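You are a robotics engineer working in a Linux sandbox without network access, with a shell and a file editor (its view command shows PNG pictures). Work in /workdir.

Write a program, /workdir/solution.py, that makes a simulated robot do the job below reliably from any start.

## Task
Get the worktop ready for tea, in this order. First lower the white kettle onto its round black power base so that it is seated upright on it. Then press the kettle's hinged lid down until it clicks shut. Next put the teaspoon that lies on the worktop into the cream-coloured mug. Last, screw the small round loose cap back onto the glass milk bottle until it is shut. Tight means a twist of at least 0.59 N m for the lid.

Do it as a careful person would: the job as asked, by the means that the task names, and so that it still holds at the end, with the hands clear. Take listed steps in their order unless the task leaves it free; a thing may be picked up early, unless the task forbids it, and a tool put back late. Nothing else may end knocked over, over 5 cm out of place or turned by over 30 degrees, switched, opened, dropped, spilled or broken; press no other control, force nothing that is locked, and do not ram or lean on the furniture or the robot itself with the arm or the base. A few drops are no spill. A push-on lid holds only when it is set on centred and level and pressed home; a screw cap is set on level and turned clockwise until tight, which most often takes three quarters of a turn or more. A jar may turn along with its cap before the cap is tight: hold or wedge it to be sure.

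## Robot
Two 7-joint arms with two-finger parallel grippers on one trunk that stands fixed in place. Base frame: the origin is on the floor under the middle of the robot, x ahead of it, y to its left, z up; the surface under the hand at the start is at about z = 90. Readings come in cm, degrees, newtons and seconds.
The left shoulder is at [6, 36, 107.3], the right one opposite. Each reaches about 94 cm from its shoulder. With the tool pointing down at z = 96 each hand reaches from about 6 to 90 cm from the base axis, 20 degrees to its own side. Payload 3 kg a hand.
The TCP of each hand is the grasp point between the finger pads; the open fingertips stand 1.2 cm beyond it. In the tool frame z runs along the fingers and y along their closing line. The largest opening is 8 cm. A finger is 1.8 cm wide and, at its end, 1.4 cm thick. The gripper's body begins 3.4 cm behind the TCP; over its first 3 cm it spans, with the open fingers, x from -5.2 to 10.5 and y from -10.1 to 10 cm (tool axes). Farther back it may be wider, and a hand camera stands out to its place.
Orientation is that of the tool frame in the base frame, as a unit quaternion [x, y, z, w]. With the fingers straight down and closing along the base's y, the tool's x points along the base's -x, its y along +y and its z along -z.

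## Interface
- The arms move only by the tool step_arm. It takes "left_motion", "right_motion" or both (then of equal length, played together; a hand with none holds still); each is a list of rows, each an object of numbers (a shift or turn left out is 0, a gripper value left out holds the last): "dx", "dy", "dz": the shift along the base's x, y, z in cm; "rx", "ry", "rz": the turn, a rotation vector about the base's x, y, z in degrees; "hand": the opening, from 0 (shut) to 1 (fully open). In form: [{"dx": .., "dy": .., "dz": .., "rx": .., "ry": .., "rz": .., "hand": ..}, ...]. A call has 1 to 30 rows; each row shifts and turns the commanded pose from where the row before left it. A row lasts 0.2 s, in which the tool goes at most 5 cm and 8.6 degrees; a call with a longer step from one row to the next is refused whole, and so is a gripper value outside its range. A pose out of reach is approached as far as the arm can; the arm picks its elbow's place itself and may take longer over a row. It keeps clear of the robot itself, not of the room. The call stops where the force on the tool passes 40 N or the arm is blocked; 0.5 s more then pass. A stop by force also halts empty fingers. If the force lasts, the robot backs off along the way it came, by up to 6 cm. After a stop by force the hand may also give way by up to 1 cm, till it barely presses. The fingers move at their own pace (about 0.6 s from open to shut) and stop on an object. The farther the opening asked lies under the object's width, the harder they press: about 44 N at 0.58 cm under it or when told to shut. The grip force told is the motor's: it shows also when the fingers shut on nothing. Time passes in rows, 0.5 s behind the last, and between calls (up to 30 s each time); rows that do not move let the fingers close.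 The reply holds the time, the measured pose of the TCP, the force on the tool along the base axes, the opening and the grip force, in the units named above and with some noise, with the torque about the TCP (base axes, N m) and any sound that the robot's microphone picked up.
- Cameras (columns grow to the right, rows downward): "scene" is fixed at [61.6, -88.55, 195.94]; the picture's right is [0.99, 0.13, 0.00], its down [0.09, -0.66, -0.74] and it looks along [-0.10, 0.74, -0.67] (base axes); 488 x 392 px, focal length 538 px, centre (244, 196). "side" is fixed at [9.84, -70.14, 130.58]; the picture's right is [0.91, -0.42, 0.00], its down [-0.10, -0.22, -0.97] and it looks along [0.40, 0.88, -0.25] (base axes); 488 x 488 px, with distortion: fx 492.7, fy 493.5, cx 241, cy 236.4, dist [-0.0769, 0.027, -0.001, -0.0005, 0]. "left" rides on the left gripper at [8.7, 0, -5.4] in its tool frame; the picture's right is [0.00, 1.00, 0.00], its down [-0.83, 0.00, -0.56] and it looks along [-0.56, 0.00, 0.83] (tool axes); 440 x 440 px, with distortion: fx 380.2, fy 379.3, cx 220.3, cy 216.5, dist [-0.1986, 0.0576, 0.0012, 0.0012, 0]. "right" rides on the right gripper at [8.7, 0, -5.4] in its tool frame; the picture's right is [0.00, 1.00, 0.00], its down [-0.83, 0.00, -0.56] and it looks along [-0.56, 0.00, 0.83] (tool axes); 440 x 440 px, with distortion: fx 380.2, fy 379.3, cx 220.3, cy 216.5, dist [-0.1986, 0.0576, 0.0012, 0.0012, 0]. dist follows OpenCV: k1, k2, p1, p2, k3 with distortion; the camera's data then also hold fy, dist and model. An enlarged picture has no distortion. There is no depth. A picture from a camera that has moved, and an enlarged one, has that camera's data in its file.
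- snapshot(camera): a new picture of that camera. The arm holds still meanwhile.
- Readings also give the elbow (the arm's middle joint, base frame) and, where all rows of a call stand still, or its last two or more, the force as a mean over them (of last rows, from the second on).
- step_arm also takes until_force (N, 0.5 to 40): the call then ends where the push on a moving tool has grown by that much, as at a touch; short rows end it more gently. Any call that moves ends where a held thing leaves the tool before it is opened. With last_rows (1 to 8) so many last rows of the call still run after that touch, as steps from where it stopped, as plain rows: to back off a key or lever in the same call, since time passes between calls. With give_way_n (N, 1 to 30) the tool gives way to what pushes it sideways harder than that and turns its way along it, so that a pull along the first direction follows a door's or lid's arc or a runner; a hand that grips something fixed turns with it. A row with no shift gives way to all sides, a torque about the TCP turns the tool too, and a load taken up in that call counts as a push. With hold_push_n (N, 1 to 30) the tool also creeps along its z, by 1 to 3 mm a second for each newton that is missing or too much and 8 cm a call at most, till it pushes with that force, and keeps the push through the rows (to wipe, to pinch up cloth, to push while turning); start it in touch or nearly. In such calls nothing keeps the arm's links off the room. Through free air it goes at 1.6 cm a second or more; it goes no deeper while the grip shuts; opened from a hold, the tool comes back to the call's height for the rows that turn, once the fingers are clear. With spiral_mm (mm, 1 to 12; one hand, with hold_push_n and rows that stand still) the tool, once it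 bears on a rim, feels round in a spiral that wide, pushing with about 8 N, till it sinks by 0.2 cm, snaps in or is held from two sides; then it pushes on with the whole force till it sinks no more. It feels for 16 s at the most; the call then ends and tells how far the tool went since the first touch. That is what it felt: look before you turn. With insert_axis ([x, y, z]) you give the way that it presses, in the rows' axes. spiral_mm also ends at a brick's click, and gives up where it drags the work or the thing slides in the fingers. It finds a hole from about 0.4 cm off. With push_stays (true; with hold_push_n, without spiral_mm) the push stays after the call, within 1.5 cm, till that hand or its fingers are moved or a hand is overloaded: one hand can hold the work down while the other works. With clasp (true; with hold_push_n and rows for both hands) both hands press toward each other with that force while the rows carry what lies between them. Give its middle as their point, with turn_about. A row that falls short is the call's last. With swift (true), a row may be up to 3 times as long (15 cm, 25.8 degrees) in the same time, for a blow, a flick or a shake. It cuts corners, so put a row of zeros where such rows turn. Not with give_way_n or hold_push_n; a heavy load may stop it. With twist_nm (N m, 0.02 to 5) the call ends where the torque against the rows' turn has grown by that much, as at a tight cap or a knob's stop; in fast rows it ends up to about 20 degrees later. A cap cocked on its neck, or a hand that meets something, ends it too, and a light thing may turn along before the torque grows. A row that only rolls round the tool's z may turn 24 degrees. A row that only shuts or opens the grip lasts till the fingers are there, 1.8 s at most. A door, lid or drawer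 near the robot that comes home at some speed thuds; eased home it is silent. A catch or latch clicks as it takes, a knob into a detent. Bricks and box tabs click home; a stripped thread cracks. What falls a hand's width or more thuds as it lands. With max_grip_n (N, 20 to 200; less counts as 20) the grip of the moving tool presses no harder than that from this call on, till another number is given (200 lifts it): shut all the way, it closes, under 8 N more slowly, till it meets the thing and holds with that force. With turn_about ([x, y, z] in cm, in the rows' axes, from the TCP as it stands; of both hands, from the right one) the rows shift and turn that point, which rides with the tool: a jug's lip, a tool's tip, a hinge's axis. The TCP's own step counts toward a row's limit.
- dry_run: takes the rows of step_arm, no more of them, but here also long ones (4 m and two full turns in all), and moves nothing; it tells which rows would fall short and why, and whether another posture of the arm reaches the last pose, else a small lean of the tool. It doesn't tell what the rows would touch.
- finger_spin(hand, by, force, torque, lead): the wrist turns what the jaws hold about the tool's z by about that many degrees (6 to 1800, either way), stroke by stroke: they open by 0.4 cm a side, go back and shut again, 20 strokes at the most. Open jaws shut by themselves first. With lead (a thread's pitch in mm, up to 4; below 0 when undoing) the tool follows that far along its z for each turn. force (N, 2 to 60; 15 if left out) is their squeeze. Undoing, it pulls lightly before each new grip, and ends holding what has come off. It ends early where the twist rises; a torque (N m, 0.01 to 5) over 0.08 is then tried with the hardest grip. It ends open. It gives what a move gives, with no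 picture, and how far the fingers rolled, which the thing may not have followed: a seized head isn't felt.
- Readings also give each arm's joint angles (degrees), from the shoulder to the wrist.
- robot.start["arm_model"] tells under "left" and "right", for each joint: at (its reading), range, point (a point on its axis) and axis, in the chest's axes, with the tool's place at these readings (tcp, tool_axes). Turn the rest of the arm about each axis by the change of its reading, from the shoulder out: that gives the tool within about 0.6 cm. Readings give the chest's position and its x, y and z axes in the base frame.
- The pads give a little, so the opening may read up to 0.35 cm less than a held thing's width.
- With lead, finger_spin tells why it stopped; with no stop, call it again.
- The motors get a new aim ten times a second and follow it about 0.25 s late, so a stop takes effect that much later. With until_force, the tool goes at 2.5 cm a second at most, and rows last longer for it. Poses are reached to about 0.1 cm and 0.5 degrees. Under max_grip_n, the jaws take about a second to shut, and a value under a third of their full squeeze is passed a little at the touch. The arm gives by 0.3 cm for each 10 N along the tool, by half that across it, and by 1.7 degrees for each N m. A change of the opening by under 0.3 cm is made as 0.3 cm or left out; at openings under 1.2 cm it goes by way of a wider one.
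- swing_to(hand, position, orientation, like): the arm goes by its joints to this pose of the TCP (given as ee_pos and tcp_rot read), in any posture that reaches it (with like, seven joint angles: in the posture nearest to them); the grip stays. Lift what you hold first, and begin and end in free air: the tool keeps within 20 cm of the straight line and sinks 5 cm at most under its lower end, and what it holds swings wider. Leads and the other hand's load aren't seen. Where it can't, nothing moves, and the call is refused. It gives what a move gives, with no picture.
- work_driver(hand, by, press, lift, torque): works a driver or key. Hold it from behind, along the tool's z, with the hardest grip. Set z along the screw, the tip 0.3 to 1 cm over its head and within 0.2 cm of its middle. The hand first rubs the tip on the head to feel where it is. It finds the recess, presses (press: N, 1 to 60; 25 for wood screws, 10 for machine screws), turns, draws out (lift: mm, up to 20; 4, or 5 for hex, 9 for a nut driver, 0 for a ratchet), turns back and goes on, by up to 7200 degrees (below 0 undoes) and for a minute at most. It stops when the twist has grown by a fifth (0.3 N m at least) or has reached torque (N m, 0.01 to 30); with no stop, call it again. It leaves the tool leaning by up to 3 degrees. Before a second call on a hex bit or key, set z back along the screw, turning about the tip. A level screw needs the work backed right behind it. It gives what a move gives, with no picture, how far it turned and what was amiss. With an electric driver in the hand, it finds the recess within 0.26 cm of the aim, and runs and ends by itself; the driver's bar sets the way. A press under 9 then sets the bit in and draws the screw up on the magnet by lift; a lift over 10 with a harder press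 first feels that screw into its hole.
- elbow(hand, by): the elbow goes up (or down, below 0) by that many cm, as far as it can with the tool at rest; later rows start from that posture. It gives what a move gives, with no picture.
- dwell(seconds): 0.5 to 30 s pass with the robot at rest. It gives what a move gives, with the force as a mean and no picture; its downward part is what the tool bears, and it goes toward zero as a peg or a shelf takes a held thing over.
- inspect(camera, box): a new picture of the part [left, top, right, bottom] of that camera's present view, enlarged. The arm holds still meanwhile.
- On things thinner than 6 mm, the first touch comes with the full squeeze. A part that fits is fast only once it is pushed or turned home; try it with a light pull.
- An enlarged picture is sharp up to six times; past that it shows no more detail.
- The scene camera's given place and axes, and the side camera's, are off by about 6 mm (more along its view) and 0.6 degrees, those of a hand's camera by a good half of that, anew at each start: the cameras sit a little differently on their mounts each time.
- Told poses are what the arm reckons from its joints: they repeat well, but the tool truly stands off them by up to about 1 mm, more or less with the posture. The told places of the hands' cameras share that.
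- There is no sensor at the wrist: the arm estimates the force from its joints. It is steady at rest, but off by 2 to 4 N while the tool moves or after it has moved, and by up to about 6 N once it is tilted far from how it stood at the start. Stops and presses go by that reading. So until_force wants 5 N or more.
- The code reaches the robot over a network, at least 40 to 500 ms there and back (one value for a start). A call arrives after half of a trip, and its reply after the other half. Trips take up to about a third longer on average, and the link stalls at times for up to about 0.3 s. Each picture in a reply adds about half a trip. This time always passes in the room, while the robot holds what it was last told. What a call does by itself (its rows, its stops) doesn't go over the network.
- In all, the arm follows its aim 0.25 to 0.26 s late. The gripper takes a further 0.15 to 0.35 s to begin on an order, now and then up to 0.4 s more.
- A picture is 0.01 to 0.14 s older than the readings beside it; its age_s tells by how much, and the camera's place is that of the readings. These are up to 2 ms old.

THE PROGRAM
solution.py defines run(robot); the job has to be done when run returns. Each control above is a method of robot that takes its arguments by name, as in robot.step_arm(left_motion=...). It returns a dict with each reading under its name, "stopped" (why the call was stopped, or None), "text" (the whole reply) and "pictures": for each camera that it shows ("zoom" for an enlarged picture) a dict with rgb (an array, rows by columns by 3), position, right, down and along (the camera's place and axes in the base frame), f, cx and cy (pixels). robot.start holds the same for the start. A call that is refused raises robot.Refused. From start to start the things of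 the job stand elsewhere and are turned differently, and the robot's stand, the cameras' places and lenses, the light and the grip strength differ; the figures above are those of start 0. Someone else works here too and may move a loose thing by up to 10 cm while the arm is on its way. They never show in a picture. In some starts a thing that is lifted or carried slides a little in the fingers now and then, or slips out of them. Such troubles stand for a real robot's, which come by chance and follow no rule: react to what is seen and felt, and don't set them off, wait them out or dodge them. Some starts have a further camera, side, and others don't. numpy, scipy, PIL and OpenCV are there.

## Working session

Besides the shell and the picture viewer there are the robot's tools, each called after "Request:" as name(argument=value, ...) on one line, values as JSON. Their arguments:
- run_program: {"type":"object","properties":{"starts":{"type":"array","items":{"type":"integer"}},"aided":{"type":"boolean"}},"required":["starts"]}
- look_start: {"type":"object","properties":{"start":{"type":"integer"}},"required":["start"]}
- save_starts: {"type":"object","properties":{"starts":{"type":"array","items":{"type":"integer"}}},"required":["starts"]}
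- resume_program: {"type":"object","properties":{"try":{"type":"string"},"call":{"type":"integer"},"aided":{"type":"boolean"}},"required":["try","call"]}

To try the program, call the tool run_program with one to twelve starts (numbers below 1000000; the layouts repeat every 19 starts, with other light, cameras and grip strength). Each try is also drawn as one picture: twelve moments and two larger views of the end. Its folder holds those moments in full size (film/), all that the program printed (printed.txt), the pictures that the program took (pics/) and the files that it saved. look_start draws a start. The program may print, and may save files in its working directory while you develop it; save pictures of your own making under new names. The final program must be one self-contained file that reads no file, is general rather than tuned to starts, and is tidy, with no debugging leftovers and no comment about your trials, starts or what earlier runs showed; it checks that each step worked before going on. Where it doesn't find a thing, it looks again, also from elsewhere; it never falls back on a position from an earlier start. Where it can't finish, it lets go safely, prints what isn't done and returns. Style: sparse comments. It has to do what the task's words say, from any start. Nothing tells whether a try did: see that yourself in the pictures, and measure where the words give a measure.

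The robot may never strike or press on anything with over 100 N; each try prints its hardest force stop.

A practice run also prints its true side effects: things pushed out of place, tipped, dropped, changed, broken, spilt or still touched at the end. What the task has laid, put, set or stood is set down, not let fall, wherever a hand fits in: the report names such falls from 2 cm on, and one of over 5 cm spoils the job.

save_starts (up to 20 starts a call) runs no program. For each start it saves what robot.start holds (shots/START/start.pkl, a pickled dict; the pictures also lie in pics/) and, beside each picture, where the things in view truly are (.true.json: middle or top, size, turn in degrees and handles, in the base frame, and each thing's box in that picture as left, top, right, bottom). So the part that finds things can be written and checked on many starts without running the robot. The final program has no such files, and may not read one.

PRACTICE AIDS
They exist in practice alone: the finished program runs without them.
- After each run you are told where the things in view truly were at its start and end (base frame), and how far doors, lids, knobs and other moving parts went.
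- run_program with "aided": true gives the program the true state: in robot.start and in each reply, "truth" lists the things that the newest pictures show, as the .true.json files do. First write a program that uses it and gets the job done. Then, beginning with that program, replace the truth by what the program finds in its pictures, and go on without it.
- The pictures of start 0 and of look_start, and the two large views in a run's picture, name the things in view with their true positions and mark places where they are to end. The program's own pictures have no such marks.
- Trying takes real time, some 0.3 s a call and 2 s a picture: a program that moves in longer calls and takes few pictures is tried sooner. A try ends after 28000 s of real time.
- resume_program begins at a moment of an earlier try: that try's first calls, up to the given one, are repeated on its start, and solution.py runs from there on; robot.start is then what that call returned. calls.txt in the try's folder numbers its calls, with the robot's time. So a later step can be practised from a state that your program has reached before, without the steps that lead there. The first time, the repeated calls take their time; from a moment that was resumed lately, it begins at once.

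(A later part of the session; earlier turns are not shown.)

```bash
cd /workdir; for r in 019_start4 024_start4; do echo "== $r"; cat runs/$r/printed.txt | cut -c1-170 | head -70; done; sed -n '/^def run/,$p' runs/024_start4/solution.py | tail -40
```

```text
== 019_start4
start 66.8 [ 47.76  35.98 107.97] rel [-5.45  8.2   1.93] [43.1, 32.5, 99.8] 38.0 0 w 2.53 46.0 F [-1.8, -3.9, -2.4] M [0.13, 0.45, -0.33] None None
[{'name': 'kettle', 'centre': [43.1, 32.5, 99.8], 'size': [21.9, 15.6, 19.6], 'yaw': 38.0, 'tilt': 0, 'foot_top_z': [90.0, 109.7], 'handles': [[50.4, 38.3, 101.4]]}]
up 68.0 [ 47.74  36.   110.03] rel [-5.36  8.22  1.9 ] [43.2, 32.6, 101.8] 38.0 1 w 2.53 45.9 F [-2.2, -1.2, -10.9] M [0.66, -0.09, -0.12] None None
up 70.0 [ 47.74  36.   111.93] rel [-5.38  8.21  1.86] [43.2, 32.6, 103.7] 38.0 1 w 2.53 46.4 F [-1.0, -0.8, -10.8] M [0.62, -0.18, 0.01] None None
up 71.2 [ 47.78  36.01 113.89] rel [-5.41  8.27  1.89] [43.2, 32.6, 105.6] 38.0 1 w 2.53 46.0 F [-2.4, -2.2, -10.3] M [0.57, -0.14, -0.24] None None
up 72.5 [ 47.78  35.99 115.8 ] rel [-5.4   8.28  1.9 ] [43.2, 32.6, 107.5] 38.0 1 w 2.53 46.4 F [-2.6, -1.8, -10.8] M [0.6, -0.14, -0.19] None None
go 73.7 [ 49.73  35.93 115.81] rel [-5.38  8.23  1.91] [44.8, 33.0, 107.6] 32.0 1 w 2.53 45.9 F [-2.3, -2.8, -8.4] M [0.29, -0.32, -0.19] None None
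go 75.0 [ 51.73  35.95 115.83] rel [-5.34  8.21  1.89] [46.6, 33.6, 107.6] 26.0 1 w 2.53 46.1 F [-3.5, -1.9, -10.5] M [0.5, -0.23, -0.18] None None
go 76.2 [ 53.72  35.91 115.8 ] rel [-5.37  8.21  1.92] [48.3, 34.1, 107.6] 20.0 1 w 2.53 46.2 F [-2.3, -2.0, -9.4] M [0.4, -0.35, -0.15] None None
go 77.5 [ 55.77  35.95 115.81] rel [-5.38  8.22  1.89] [50.2, 34.7, 107.6] 14.0 1 w 2.53 46.2 F [-4.0, -1.2, -10.1] M [0.47, -0.32, -0.31] None None
go 79.0 [ 57.78  35.99 115.75] rel [-5.44  8.19  1.91] [52.0, 35.3, 107.6] 8.0 1 w 2.53 46.2 F [-4.8, -0.6, -10.8] M [0.5, -0.34, -0.3] None None
go 80.2 [ 59.7   35.95 115.76] rel [-5.34  8.29  1.88] [54.0, 35.9, 107.5] 2.0 1 w 2.53 46.0 F [-4.6, -2.3, -10.9] M [0.4, -0.34, -0.3] None None
go 81.5 [ 61.68  36.02 115.82] rel [-5.35  8.24  1.92] [56.0, 36.6, 107.6] -4.0 1 w 2.53 46.2 F [-4.9, -2.4, -8.9] M [0.11, -0.46, -0.31] None None
go 82.7 [ 63.7   35.95 115.76] rel [-5.35  8.19  1.88] [58.1, 37.1, 107.6] -10.0 1 w 2.53 46.5 F [-3.5, -2.8, -9.6] M [0.12, -0.39, -0.14] None None
go 84.0 [ 65.82  35.82 115.65] rel [-0.15 10.74  1.04] [65.7, 36.8, 104.9] -29.0 46 w 2.68 22.0 F [-3.7, -4.9, -1.4] M [0.47, 0.2, -0.25] None None
go 85.2 [ 67.67  35.98 115.62] rel [-0.19 10.82  1.02] [67.5, 37.0, 104.8] -35.0 45 w 2.67 46.1 F [-2.9, -3.5, -5.5] M [0.36, 0.19, -0.01] None click
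go 86.5 [ 69.72  35.93 115.59] rel [-0.16 10.79  1.04] [69.7, 37.0, 104.8] -41.0 45 w 2.67 46.5 F [-4.0, -3.9, -3.1] M [0.08, 0.08, -0.09] None None
go 87.7 [ 71.72  36.02 115.68] rel [-0.23 10.78  0.99] [71.7, 37.0, 104.9] -47.0 45 w 2.67 46.5 F [-3.2, -3.9, -4.9] M [0.23, -0.05, 0.1] None None
wait 89.4 [ 71.7   35.99 115.68] rel [-0.22 10.78  1.03] [71.7, 37.0, 104.9] -47.0 45 w 2.67 46.2 F [-3.2, -4.0, -4.8] M [0.23, -0.05, 0.1] None None
wait 91.0 [ 71.7   35.99 115.68] rel [-0.22 10.78  1.03] [71.7, 37.0, 104.9] -47.0 45 w 2.67 45.8 F [-3.2, -4.0, -4.8] M [0.24, -0.04, 0.11] None None
wait 92.7 [ 71.7   35.99 115.69] rel [-0.22 10.79  1.03] [71.7, 37.0, 104.9] -47.0 45 w 2.67 46.1 F [-3.3, -4.0, -4.7] M [0.21, -0.04, 0.1] None None
wait 94.3 [ 71.7   35.99 115.69] rel [-0.22 10.79  1.02] [71.7, 37.0, 104.9] -47.0 45 w 2.67 46.2 F [-3.2, -4.2, -4.7] M [0.2, -0.04, 0.09] None None
== 024_start4
up 68.2 [ 47.74  35.99 109.54] [-5.4   8.29  1.92] 91.1 2 81.8 w 2.53 45.9 [-1.9, -1.8, -10.3]  None
go 70.4 [ 49.52  35.99 109.42] [-5.46  8.23  1.89] 91.1 1 81.9 w 2.53 46.4 [-2.5, -2.6, -11.3]  None
go 71.9 [ 51.31  35.94 109.19] [-5.31  8.33  1.65] 90.4 3 81.9 w 2.56 45.5 [-2.9, -2.8, -4.4]  None
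go 73.3 [ 53.12  36.   109.26] [-5.32  8.37  1.67] 90.4 3 81.8 w 2.56 46.3 [-3.7, -0.7, -4.2]  None
go 74.8 [ 54.9   35.97 109.23] [-5.35  8.37  1.65] 90.5 3 81.8 w 2.56 46.1 [-4.7, -2.6, -4.4]  None
go 76.2 [ 56.71  35.92 109.26] [-5.39  8.39  1.71] 90.5 3 81.7 w 2.56 46.0 [-2.6, -3.0, -3.8]  None
go 77.7 [ 58.53  36.01 109.25] [-5.37  8.39  1.69] 90.5 3 81.8 w 2.56 46.0 [-4.8, -2.2, -4.1]  None
go 79.1 [ 60.36  36.01 109.29] [-5.41  8.32  1.67] 90.5 3 81.8 w 2.56 46.0 [-4.1, -2.3, -5.4]  None
go 80.6 [ 62.19  36.04 109.27] [-5.43  8.39  1.64] 90.4 3 81.8 w 2.56 46.2 [-3.9, -4.2, -4.4]  None
up 82.4 [ 62.15  36.02 111.77] [-5.35  8.35  1.69] 93.1 2 81.8 w 2.56 45.8 [-3.0, -4.2, -11.0]  None
go 83.9 [ 65.76  35.98 111.79] [-5.37  8.38  1.65] 93.1 2 81.8 w 2.56 46.0 [-3.7, -5.0, -9.3]  None
go 85.3 [ 69.33  35.95 111.75] [-5.34  8.34  1.66] 93.1 2 81.8 w 2.56 45.6 [-2.8, -4.3, -11.4]  None
go 86.8 [ 72.89  35.96 111.75] [-5.38  8.35  1.72] 93.1 2 81.8 w 2.56 45.7 [-4.7, -4.5, -10.7]  None
go 88.4 [ 76.49  35.99 111.75] [-5.37  8.36  1.73] 93.2 2 81.8 w 2.56 46.5 [-1.7, -4.1, -11.0]  None
go 89.8 [ 80.1   35.93 111.74] [-5.45  8.34  1.67] 93.2 2 81.8 w 2.56 45.9 [-2.8, -3.8, -10.8]  None
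go 91.3 [ 83.72  35.95 111.72] [-5.41  8.35  1.71] 93.2 2 81.8 w 2.56 45.7 [-1.6, -2.7, -12.3]  None
def run(robot):
    def rep(r, tag):
        T = frame(r['left_ee_pos'], Rotation.from_quat(r['left_tcp_rot']).as_matrix())
        k = [t for t in r['truth'] if t['name'] == 'kettle'][0]; l = [t for t in r['truth'] if t['name'] == 'kettle lid'][0]
        print(tag, r['t'], place(T), apply(inv(T), np.array(k['centre'])), k['foot_top_z'][0], k.get('tilt'), l['now'], 'w', r['left_gripper_width'], r['left_finger_force'], r['left_force'], (r.get('stopped') or '')[:50], r.get('heard'))
    rep(robot.step_arm(left_motion=[{'dz': 0.35}] * 4), 'up')
    for i in range(8):
        rep(robot.step_arm(left_motion=[{'dx': 0.3, 'rz': -1.5}, {'dx': 0.6, 'rz': -3}, {'dx': 0.6, 'rz': -3}, {'dx': 0.3, 'rz': -1.5}]), 'go')
    rep(robot.step_arm(left_motion=[{'dz': 0.4}] * 6), 'up')
    for i in range(6):
        rep(robot.step_arm(left_motion=[{'dx': 0.6, 'rz': -1}, {'dx': 1.2, 'rz': -2}, {'dx': 1.2, 'rz': -2}, {'dx': 0.6, 'rz': -1}]), 'go')
```

```bash
cd /workdir; for s in 1 2 3 5 6 7 8 9 10; do echo "== $s"; grep -E "carry |grip (left|right) [1-9]|set_down|click|^tight|TROUBLE|^press" runs/018_start$s/log.txt | sed -E 's/^\[ *([0-9.]+) #[0-9]+ p[0-9]+\]/\1/; s/from .* lift/lift/; s/grasp z.*//; s/stopped in row.*tool got//' | cut -c1-110 | tr '\n' ';' | sed 's/  */ /g'; echo; done; cat tools/evf.py tools/evc.py tools/rv.py tools/data.py
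```

```text
== 1
38.0 TROUBLE there is no free way for the left arm;TROUBLE seat_kettle there is no free way for the left arm;82.0 carry kettle left lift 3.2 ;127.9 set_down left 0.02 [-0.5, -1.6, -4.7] [0.66, -0.27, 0.07] 0.29;134.9 carry kettle left lift 3.8 ;153.7 grip left 2.58 38.5 [ 61.73 34.24 107.97];168.4 set_down left -0.16 [-2.2, 0.7, -3.9] [0.08, -0.16, -0.09] 2.58;185.9 step_arm stopped: heard: click;press [-0.07 0.1 1.43];257.9 set_down right -0.09 [-0.6, 0.6, -0.3] [-0.05, -0.07, 0.07] 3.02;264.8 TROUBLE the right hand does not hold the spoon;TROUBLE put_spoon the right hand does not hold the spoon;318.2 set_down right 0.33 [-0.2, 1.1, 0.2] [-0.08, -0.01, 0.14] 3.0;332.8 TROUBLE the right arm left its way: None;TROUBLE put_spoon the right arm left its way: None;381.0 TROUBLE the spoon has been moved;TROUBLE put_spoon the spoon has been moved;423.8 carry bottle left lift 3.2 ;439.3 grip left 4.39 38.2 [ 74.95 -2.79 105.92];455.1 set_down left 0.03 [-0.2, -0.5, -4.8] [-0.02, 0.17, 0.1] 4.39;479.5 grip right 6.93 37.6 [43.8 13.09 97.27];491.3 grip left 4.26 37.9 [ 55.03 -11.97 91.38];507.3 set_down left -0.23 [-1.4, 0.3, 4.4] [0.04, -0.04, 0.1] 4.26;tight 0.945;564.5 carry bottle left lift 3.2 ;577.2 grip left 4.35 37.8 [ 44.38 13.01 106.04];594.2 set_down left 0.03 [0.9, -1.4, -4.5] [0.01, 0.21, -0.01] 4.35;
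== 2
48.4 carry kettle left lift 2.2 ;90.2 set_down left -0.03 [1.1, 1.4, -4.3] [-0.5, 0.34, -0.01] 0.29;98.6 carry kettle left lift 3.8 ;116.1 grip left 2.58 44.3 [ 53.45 34.09 107.92];131.2 set_down left -0.12 [-0.1, 1.5, -1.6] [-0.43, 0.29, -0.35] 2.41;145.2 step_arm stopped: heard: click;press [-0.02 -0.02 1.25];214.9 set_down right -0.02 [0.0, -2.0, -1.5] [0.15, -0.03, 0.06] 2.99;233.1 set_down right -0.19 [-1.1, -1.9, -0.9] [-0.09, 0.04, -0.31] 0.64;281.0 carry bottle left lift 3.2 ;296.8 grip left 4.32 43.7 [ 65.57 6.25 106.02];308.8 set_down left 0.05 [1.5, 1.4, -4.8] [-0.32, 0.21, -0.25] 4.29;322.6 grip left 7.1 43.8 [37.5 -1.99 97.16];337.8 grip right 4.23 43.2 [49.93 -7. 91.49];359.6 set_down right 0.03 [1.8, -1.1, -1.5] [0.34, 0.08, 0.04] 4.21;tight 0.925;406.4 carry bottle left lift 3.2 ;419.5 grip left 4.32 43.5 [ 38.14 -1.88 106.07];431.4 set_down left 0.01 [1.2, -1.5, -4.4] [-0.03, 0.18, 0.04] 4.29;
== 3
55.2 carry kettle left lift 2.2 ;102.5 set_down left 0.01 [-2.6, 0.0, -5.2] [0.59, -0.61, 0.12] 0.29;112.4 carry kettle left lift 3.8 ;133.1 grip left 2.56 47.1 [ 53.48 28.23 107.92];148.2 set_down left -0.12 [2.9, 0.8, -2.4] [0.15, -0.09, -0.25] 2.55;162.9 step_arm stopped: heard: click;press [ 0.02 -0.02 0.95];241.4 set_down right -0.08 [-0.5, -0.4, 0.6] [0.19, -0.25, -0.05] 3.0;264.4 set_down right 0.08 [-1.0, -1.9, 0.1] [0.06, -0.11, 0.0] 0.68;318.9 carry bottle right lift 3.2 ;338.1 grip right 4.31 46.8 [ 73.18 -1.14 106.06];350.8 set_down right 0.01 [-1.3, -1.6, -4.2] [0.02, -0.52, -0.31] 4.31;379.5 grip left 7.07 46.6 [43.02 -0.08 97.43];394.8 grip right 4.22 47.1 [ 55.11 -11.98 91.36];414.1 set_down right -0.21 [0.4, -0.2, 1.0] [0.15, -0.08, 0.08] 4.22;tight 1.045;465.5 carry bottle right lift 3.2 ;481.2 grip right 4.29 46.6 [ 43.58 0.08 106.03];493.7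 set_down right 0.32 [-1.8, -2.2, -5.6] [0.1, -0.51, -0.25] 4.12;
== 5
55.5 carry kettle left lift 3.2 ;98.9 set_down left 0.00 [-0.4, -0.3, -8.5] [0.46, -0.54, 0.0] 0.28;106.5 carry kettle left lift 3.8 ;124.5 grip left 2.59 42.8 [ 14.95 63.58 107.92];140.3 set_down left -0.14 [-6.5, -1.0, -0.2] [-0.53, 0.49, -0.31] 2.59;155.3 step_arm stopped: heard: click;press [-0.02 -0.03 1.5 ];231.7 set_down left -0.08 [-1.5, 2.5, 0.6] [-0.1, -0.26, 0.03] 3.01;242.2 TROUBLE the left hand did not get where it should: stopped in row 5 (left hand): the held thing left the;TROUBLE put_spoon the left hand did not get where it should: stopped in row 5 (left hand): the held thing left;299.4 set_down left -0.09 [-0.8, 0.0, 1.2] [0.06, -0.22, -0.04] 3.01;319.6 set_down left 0.05 [-0.9, -1.6, -2.7] [-0.09, -0.07, 0.13] 0.7;367.1 carry bottle left lift 3.2 ;386.1 grip left 4.34 42.9 [ 60.55 58.99 106.02];402.5 set_down left -0.04 [-3.5, -2.4, -5.1] [0.02, 0.02, 0.43] 4.34;427.1 grip right 6.96 43.2 [65.66 13.61 97.37];440.3 grip left 4.27 43.0 [58.04 34.06 91.46];453.6 set_down left 0.02 [-0.9, -0.3, 1.1] [0.01, -0.24, -0.02] 4.27;462.4 TROUBLE there is no free way for the left arm;TROUBLE cap_bottle there is no free way for the left arm;527.0 grip right 7.0 42.9 [66.29 12.82 96.74];539.3 grip left 4.23 43.2 [58.08 33.83 91.41];556.8 set_down left -0.04 [-0.7, 1.1, 0.6] [0.04, -0.19, -0.07] 4.23;tight 0.885;605.6 carry bottle left lift 1.5 ;619.9 grip left 4.38 43.3 [ 66.19 13.34 105.92];633.9 set_down left 0.03 [-2.2, -4.5, -7.4] [-0.12, -0.16, 0.44] 4.38;
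== 6
52.5 carry kettle left lift 3.2 ;96.2 set_down left 0.03 [-1.7, 1.0, -7.1] [0.31, -0.55, 0.06] 0.3;105.2 carry kettle left lift 7.8 ;127.3 grip left 2.62 38.4 [ 49.4 22.26 107.92];149.4 set_down left -0.11 [-1.4, 0.9, 1.5] [-0.16, 0.05, -0.29] 2.58;165.3 step_arm stopped: heard: click;press [-0.08 -0.04 1.38];256.5 set_down right -0.05 [1.7, 1.5, -2.7] [-0.29, 0.26, 0.22] 2.95;280.1 set_down right 0.08 [0.2, 3.8, -0.5] [-0.37, -0.04, 0.02] 0.7;334.3 carry bottle left lift 3.2 ;351.9 grip left 4.38 39.4 [ 68.27 -1.95 106.01];364.6 set_down left -0.01 [-0.3, 1.8, -5.0] [-0.33, 0.04, -0.2] 4.38;393.7 grip right 7.12 39.0 [54.42 22.1 97.27];408.7 grip left 4.25 39.2 [ 54.95 -16.98 91.39];428.1 set_down left -0.12 [-2.7, -1.6, 1.2] [-0.03, -0.11, 0.13] 4.22;484.1 grip left 4.22 38.8 [ 54.94 21.5 109.22];tight 0.875;510.1 carry bottle left lift 3.2 ;523.9 grip left 4.38 38.4 [ 54.88 21.76 105.98];536.9 set_down left -0.03 [0.8, -0.9, -9.3] [-0.24, -0.13, -0.02] 4.38;
== 7
53.2 carry kettle left lift 3.8 ;74.9 grip left 2.59 45.1 [ 44.77 21.91 107.98];91.8 set_down left -0.19 [0.3, 0.5, 0.9] [-0.02, 0.5, 0.11] 2.59;108.8 step_arm stopped: heard: click;press [-0.06 -0.03 1.13];193.0 set_down right -0.05 [0.6, 1.0, 1.7] [-0.13, 0.04, 0.15] 2.97;217.6 set_down right 0.10 [0.0, 2.1, 2.8] [-0.23, 0.1, 0.43] 0.7;294.7 grip left 7.1 44.6 [74.2 -7.61 96.31];311.2 grip right 4.27 45.1 [ 60. -17.03 91.36];333.8 set_down right -0.19 [-0.2, 0.2, 1.4] [-0.16, -0.03, 0.06] 4.27;tight 0.8400000000000001;
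== 8
47.5 carry kettle left lift 2.2 ;94.4 set_down left 0.02 [-1.2, 1.6, -5.1] [0.17, 0.39, 0.13] 0.3;103.4 carry kettle left lift 3.8 ;123.1 grip left 2.55 44.6 [ 62.99 45.99 107.92];138.0 set_down left 0.53 [1.3, 4.1, -5.1] [-0.53, 0.14, -0.27] 2.55;151.7 step_arm stopped: heard: click;press [-0.09 -0.02 1.39];224.3 set_down left -0.04 [0.8, 1.9, -1.0] [-0.4, 0.27, -0.08] 3.0;243.2 set_down left 0.10 [-0.5, 3.1, 0.2] [0.04, 0.1, 0.35] 0.7;293.2 carry bottle right lift 1.5 ;308.9 grip right 4.37 45.2 [ 72.46 -3.86 106.01];317.5 set_down right 0.05 [0.7, 0.8, -4.0] [-0.01, 0.09, -0.2] 4.33;341.1 grip left 6.99 45.3 [61.64 1.21 96.45];353.0 grip right 4.25 45.4 [ 54.98 -11.97 91.41];373.1 set_down right -0.14 [0.4, 3.4, -1.2] [-0.39, -0.08, 0.01] 4.25;tight 0.845;418.9 carry bottle right lift 1.5 ;433.2 grip right 4.33 45.1 [ 61.73 0.74 105.98];441.1 set_down right 0.08 [0.7, -0.7, -4.7] [0.01, -0.05, -0.08] 4.29;
== 9
63.5 carry kettle left lift 3.8 ;84.2 grip left 2.61 50.6 [ 45.11 42.25 107.89];101.5 set_down left -0.10 [-1.8, -2.2, -3.4] [0.41, 0.19, 0.19] 2.58;120.2 step_arm stopped: heard: click;press [-0. -0. 1.45];207.4 set_down right -0.10 [0.6, -1.5, 0.4] [0.19, 0.02, 0.19] 3.04;232.2 set_down right 0.03 [-0.6, 0.5, 1.6] [-0.07, 0.17, -0.21] 0.72;293.9 carry bottle left lift 3.2 ;310.2 grip left 4.34 51.3 [ 67.4 -1.3 106.03];322.5 set_down left 0.25 [-3.5, -1.5, -4.1] [0.31, -0.06, 0.01] 4.22;348.8 grip right 7.09 51.1 [42.78 2.19 97.07];363.8 grip left 4.22 50.9 [ 54.98 -11.96 91.38];385.9 set_down left -0.18 [0.2, -0.5, -2.8] [0.2, 0.02, 0.2] 4.22;tight 1.0050000000000001;449.4 carry bottle left lift 1.5 ;464.2 grip left 4.29 50.7 [ 43.26 2.13 105.97];475.0 set_down left 0.03 [-0.8, -0.5, -5.3] [0.57, -0.06, 0.21] 4.29;
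== 10
44.9 carry kettle left lift 3.8 ;67.2 grip left 2.57 49.0 [ 42.52 40.45 107.97];83.9 set_down left -0.16 [-0.7, 4.5, -1.1] [-0.01, 0.07, -0.46] 2.53;101.9 step_arm stopped: heard: click;press [-0.02 -0.03 2.07];180.3 set_down left -0.09 [2.6, 0.6, -0.2] [0.02, 0.35, 0.13] 2.99;200.9 set_down left 0.06 [0.5, 1.5, -0.1] [0.13, 0.03, 0.33] 0.68;245.7 carry bottle right lift 1.5 ;261.9 grip right 4.31 48.8 [ 53.4 -7.78 106. ];269.3 set_down right 0.02 [-0.6, 3.0, -4.4] [-0.12, -0.35, -0.05] 4.31;292.1 grip left 6.95 49.1 [45.71 -3.77 97.06];306.4 grip right 4.27 49.5 [ 55.06 -17.07 91.43];323.2 set_down right -0.18 [0.4, -1.0, -0.7] [-0.03, 0.05, 0.11] 4.27;tight 1.0050000000000001;375.6 carry bottle right lift 1.5 ;391.6 grip right 4.33 49.4 [ 46.17 -3.39 105.97];399.0 set_down right 0.03 [-0.3, 4.5, -4.1] [-0.31, -0.23, 0.05] 4.33;
"""true score / error / best false score of find, over surveys and close-ups"""
import sys; sys.path.insert(0,"/workdir/tools")
from data import *
import collections, multiprocessing as mp
cv2.setNumThreads(1)
def kinds_at(R,i):
    th=R.things(i); k=dict(KINDS)
    if 'kettle lid' in th and th['kettle lid']['now']<30: k['kettle']=kettle_kind(0)
    return k
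def groups(R):
    out=[];last=None
    for i,m in enumerate(R.meta):
        t=m['tag']
        if t=='survey' or t.startswith('locate'):
            if last==(t,i-1) and len(out[-1][1])<5: out[-1][1].append(i)
            else: out.append((t,[i]))
            last=(t,i)
    return out
def one(a):
    r,s,names=a; R=Run(r,s); res=[]
    for tag,idx in groups(R):
        i=idx[-1]; tp=true_poses(R.things(i),R.room); P=[R.pic(j) for j in idx]; K=kinds_at(R,i)
        todo=[n for n in (names if tag=='survey' else [tag[7:]]) if n in names and n in tp and abs(tp[n][2,3]-90)<0.8 and (R.things(i).get(NAMES.get(n),{}).get('tilt') or 0)<25]
        if 'base' in todo and tp['kettle'][2,3]>91: todo.remove('base')
        if tag!='survey' and todo and norm(place(R.at(i)[todo[0]])-place(tp[todo[0]]))>15: continue
        ch=Chart(P,R.room,(-DEPTH-8,6),(-125,6),4) if tag=='survey' else todo and Chart(P,upright(place(R.at(i)[todo[0]]),yaw_of(R.room)),(-22,22),(-22,22),5)
        for n in todo:
            order=list(KINDS); others=[(tp[o],K[o].solid) for o in tp if o!=n and (tag!='survey' or order.index(o)<order.index(n))]
            t=time.time(); pose,q=find(ch,K[n],R.room,others); t=time.time()-t
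            e=norm(level(place(pose)-place(tp[n]))) if pose is not None else 99; y=abs(wrap(yaw_of(pose)-yaw_of(tp[n])))*K[n].turns if pose is not None else 0
            mask=Solid(cylinders=[(0,0,5,-1,1.7)]); _,f=find(ch,K[n],R.room,others+[(tp[n],mask)]) if FALSE else (0,0)
            res.append((n,tag[:3],s,i+1,q,e,y,f,t))
    return res
FALSE=True
if __name__=='__main__':
    names=sys.argv[2].split(',') if len(sys.argv)>2 else list(KINDS)
    runs=eval(sys.argv[1])
    with mp.Pool(2) as pool: res=sum(pool.map(one,[(r,s,names) for r,s in runs],1),[])
    G=collections.defaultdict(list)
    for x in res: G[x[:2]].append(x)
    for k,v in sorted(G.items()):
        lim=2.5 if k[0] in('basin','scale') else 1.0
        good=[x for x in v if x[5]<lim and x[6]<10]; a=np.array([x[4:] for x in good] or [[0]*5]); fs=sorted(v,key=lambda x:-x[7])
        print(k,len(good),'score',np.percentile(a[:,0],[0,10,50]),'err',np.percentile(a[:,1],[50,100]),'yaw %.1f'%a[:,2].max(),'false %.2f %.2f (s%dp%d)'%(np.median([x[7] for x in v]),fs[0][7],*fs[0][2:4]),'low s%dp%d'%min(good or v,key=lambda x:x[4])[2:4],'%.1fs'%a[:,4].mean(),
              ' '.join('s%dp%d:%.2f/%.1f/%.0f'%x[2:7] for x in v if x not in good))
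"""confirm: score and error at the true place, best score at displaced places"""
import sys; sys.path.insert(0,"/workdir/tools")
from evf import *
def one(a):
    r,s,names=a; R=Run(r,s); res=[]; rng=np.random.default_rng(s)
    for i,m in enumerate(R.meta):
        if not m['tag'].startswith('confirm') or m['tag'][8:] not in names: continue
        n=m['tag'][8:]; th=R.things(i); tp=true_poses(th,R.room); K=kinds_at(R,i); k=K[n]
        if (th[NAMES[n]].get('tilt') or 0)>5 or tp[n][2,3]>93: continue
        P=[R.pic(i)]; others=[(tp[o],K[o].solid) for o in tp if o!=n and not(o=='base' and n=='kettle') and tp[o][2,3]<93]
        seen=P[0].colours(apply(tp[n],k.keys[0][:,:3]))[1].mean()
        sc=lambda T:(lambda f:(f,likeness(P,k,f,others),marked(P,k.marks,f,R.room)))(fit(P,k,T,others))
        f,l,mk=sc(tp[n]@upright(level(rng.normal(0,.25,3)),rng.normal(0,2)))
        fs=[]
        for d in (2,2,3,3,5,5,8,8):
            g,l2,m2=sc(tp[n]@upright(d*heading(rng.uniform(0,360)),rng.normal(0,10)))
            if norm(place(g)-place(tp[n]))>1.0: fs.append((l2*m2,d))
        res.append((n,s,i+1,seen,l,mk,norm(level(place(f)-place(tp[n]))),wrap(yaw_of(f)-yaw_of(tp[n]))*k.turns,*max(fs),tp[n][2,3]-90))
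    return res
if __name__=='__main__':
    names=sys.argv[2].split(',') if len(sys.argv)>2 else list(KINDS)
    with mp.Pool(2) as pool: res=sum(pool.map(one,[(r,s,names) for r,s in eval(sys.argv[1])],1),[])
    for n in names:
        v=[x for x in res if x[0]==n]
        if v: print(n,' '.join('[s%dp%d v%.1f %.2f*%.2f e%.1f/%.0f f%.2f@%d%s]'%(*x[1:10],'^'*int(x[10]>1)) for x in v))
import sys; sys.path.insert(0,'/workdir/tools')
from vz import *
import os
def run_dir(r,s=None): return glob.glob(f'/workdir/runs/{int(r):03d}_start{"*" if s is None else s}')[0]
class Run:
    def __init__(s,r,st=None):
        s.dir=run_dir(r,st); s.meta=json.load(open(s.dir+'/meta.json')); s.start=int(s.dir.split('start')[1])
        s.files=sorted(f for f in glob.glob(s.dir+'/pics/*.png') if not os.path.basename(f).startswith('000_'))[-len(s.meta):]
        s.room=np.array(s.meta[-1]['room']) if s.meta[-1]['room'] else None
    def pic(s,i):
        m=s.meta[i]; d=raw(s.files[i]); T=np.array(m['tool']); p=Picture(d,T@np.array(m['mount'])); p.rgb=d['rgb']; p.data=d; p.tool=T
        for side in(-1,1): p.blank(apply(T,(FINGER_HULL+[0,m['opening']/2,0])*[1,side,1]))
        return p
    def things(s,i):
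        th={}
        for m in s.meta[:i+1]:
            for t in m['truth'] or []:
                if wanted(t,s.room): th[t['name']]=t
        return th
    def truth(s,i): return true_poses(s.things(i))
    def at(s,i): return {n:np.array(v) for n,v in s.meta[i]['at'].items()}
    def tagged(s,t): return [i for i,m in enumerate(s.meta) if m['tag']==t]
def show(p,items,k=1,label=''):
    im=cv2.resize(bright(p.rgb),None,fx=k,fy=k,interpolation=cv2.INTER_CUBIC)
    for kind,pose in items:
        pts,_=traced(p,kind.outline,pose,[(pose,kind.solid)]); overlay(None,p.pixels(apply(pose,pts)),k,im=im)
    cv2.putText(im,label,(4,16),0,0.55,(0,255,255),1); return im
def wanted(t,room):
    if t['name']=='lid': return t['size'][0]<6
    if t['name']=='mug': return norm(apply(inv(room),np.array(t['centre']))[:2]-[-16.4,-68.6])>4
    return True
import sys; sys.path.insert(0,'/workdir/tools')
from rv import *
def closeups(name,runs,tags=('locate ','confirm '),tilt=1):
    for r,s in runs:
        R=Run(r,s)
        for i,m in enumerate(R.meta):
            if m['tag'] in [t+name for t in tags]:
                th=R.things(i); T=R.truth(i).get(name)
                if T is None or (th[NAMES[name]].get('tilt') or 0)>tilt: continue
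                p=R.pic(i)
                if norm(p.eye-place(T))>70: continue
                p.id=(s,i+1,m['tag'][:4]); p.th=th; p.R=R; p.i=i
                yield p,T
R18=[(18,s) for s in range(1,11)]
```

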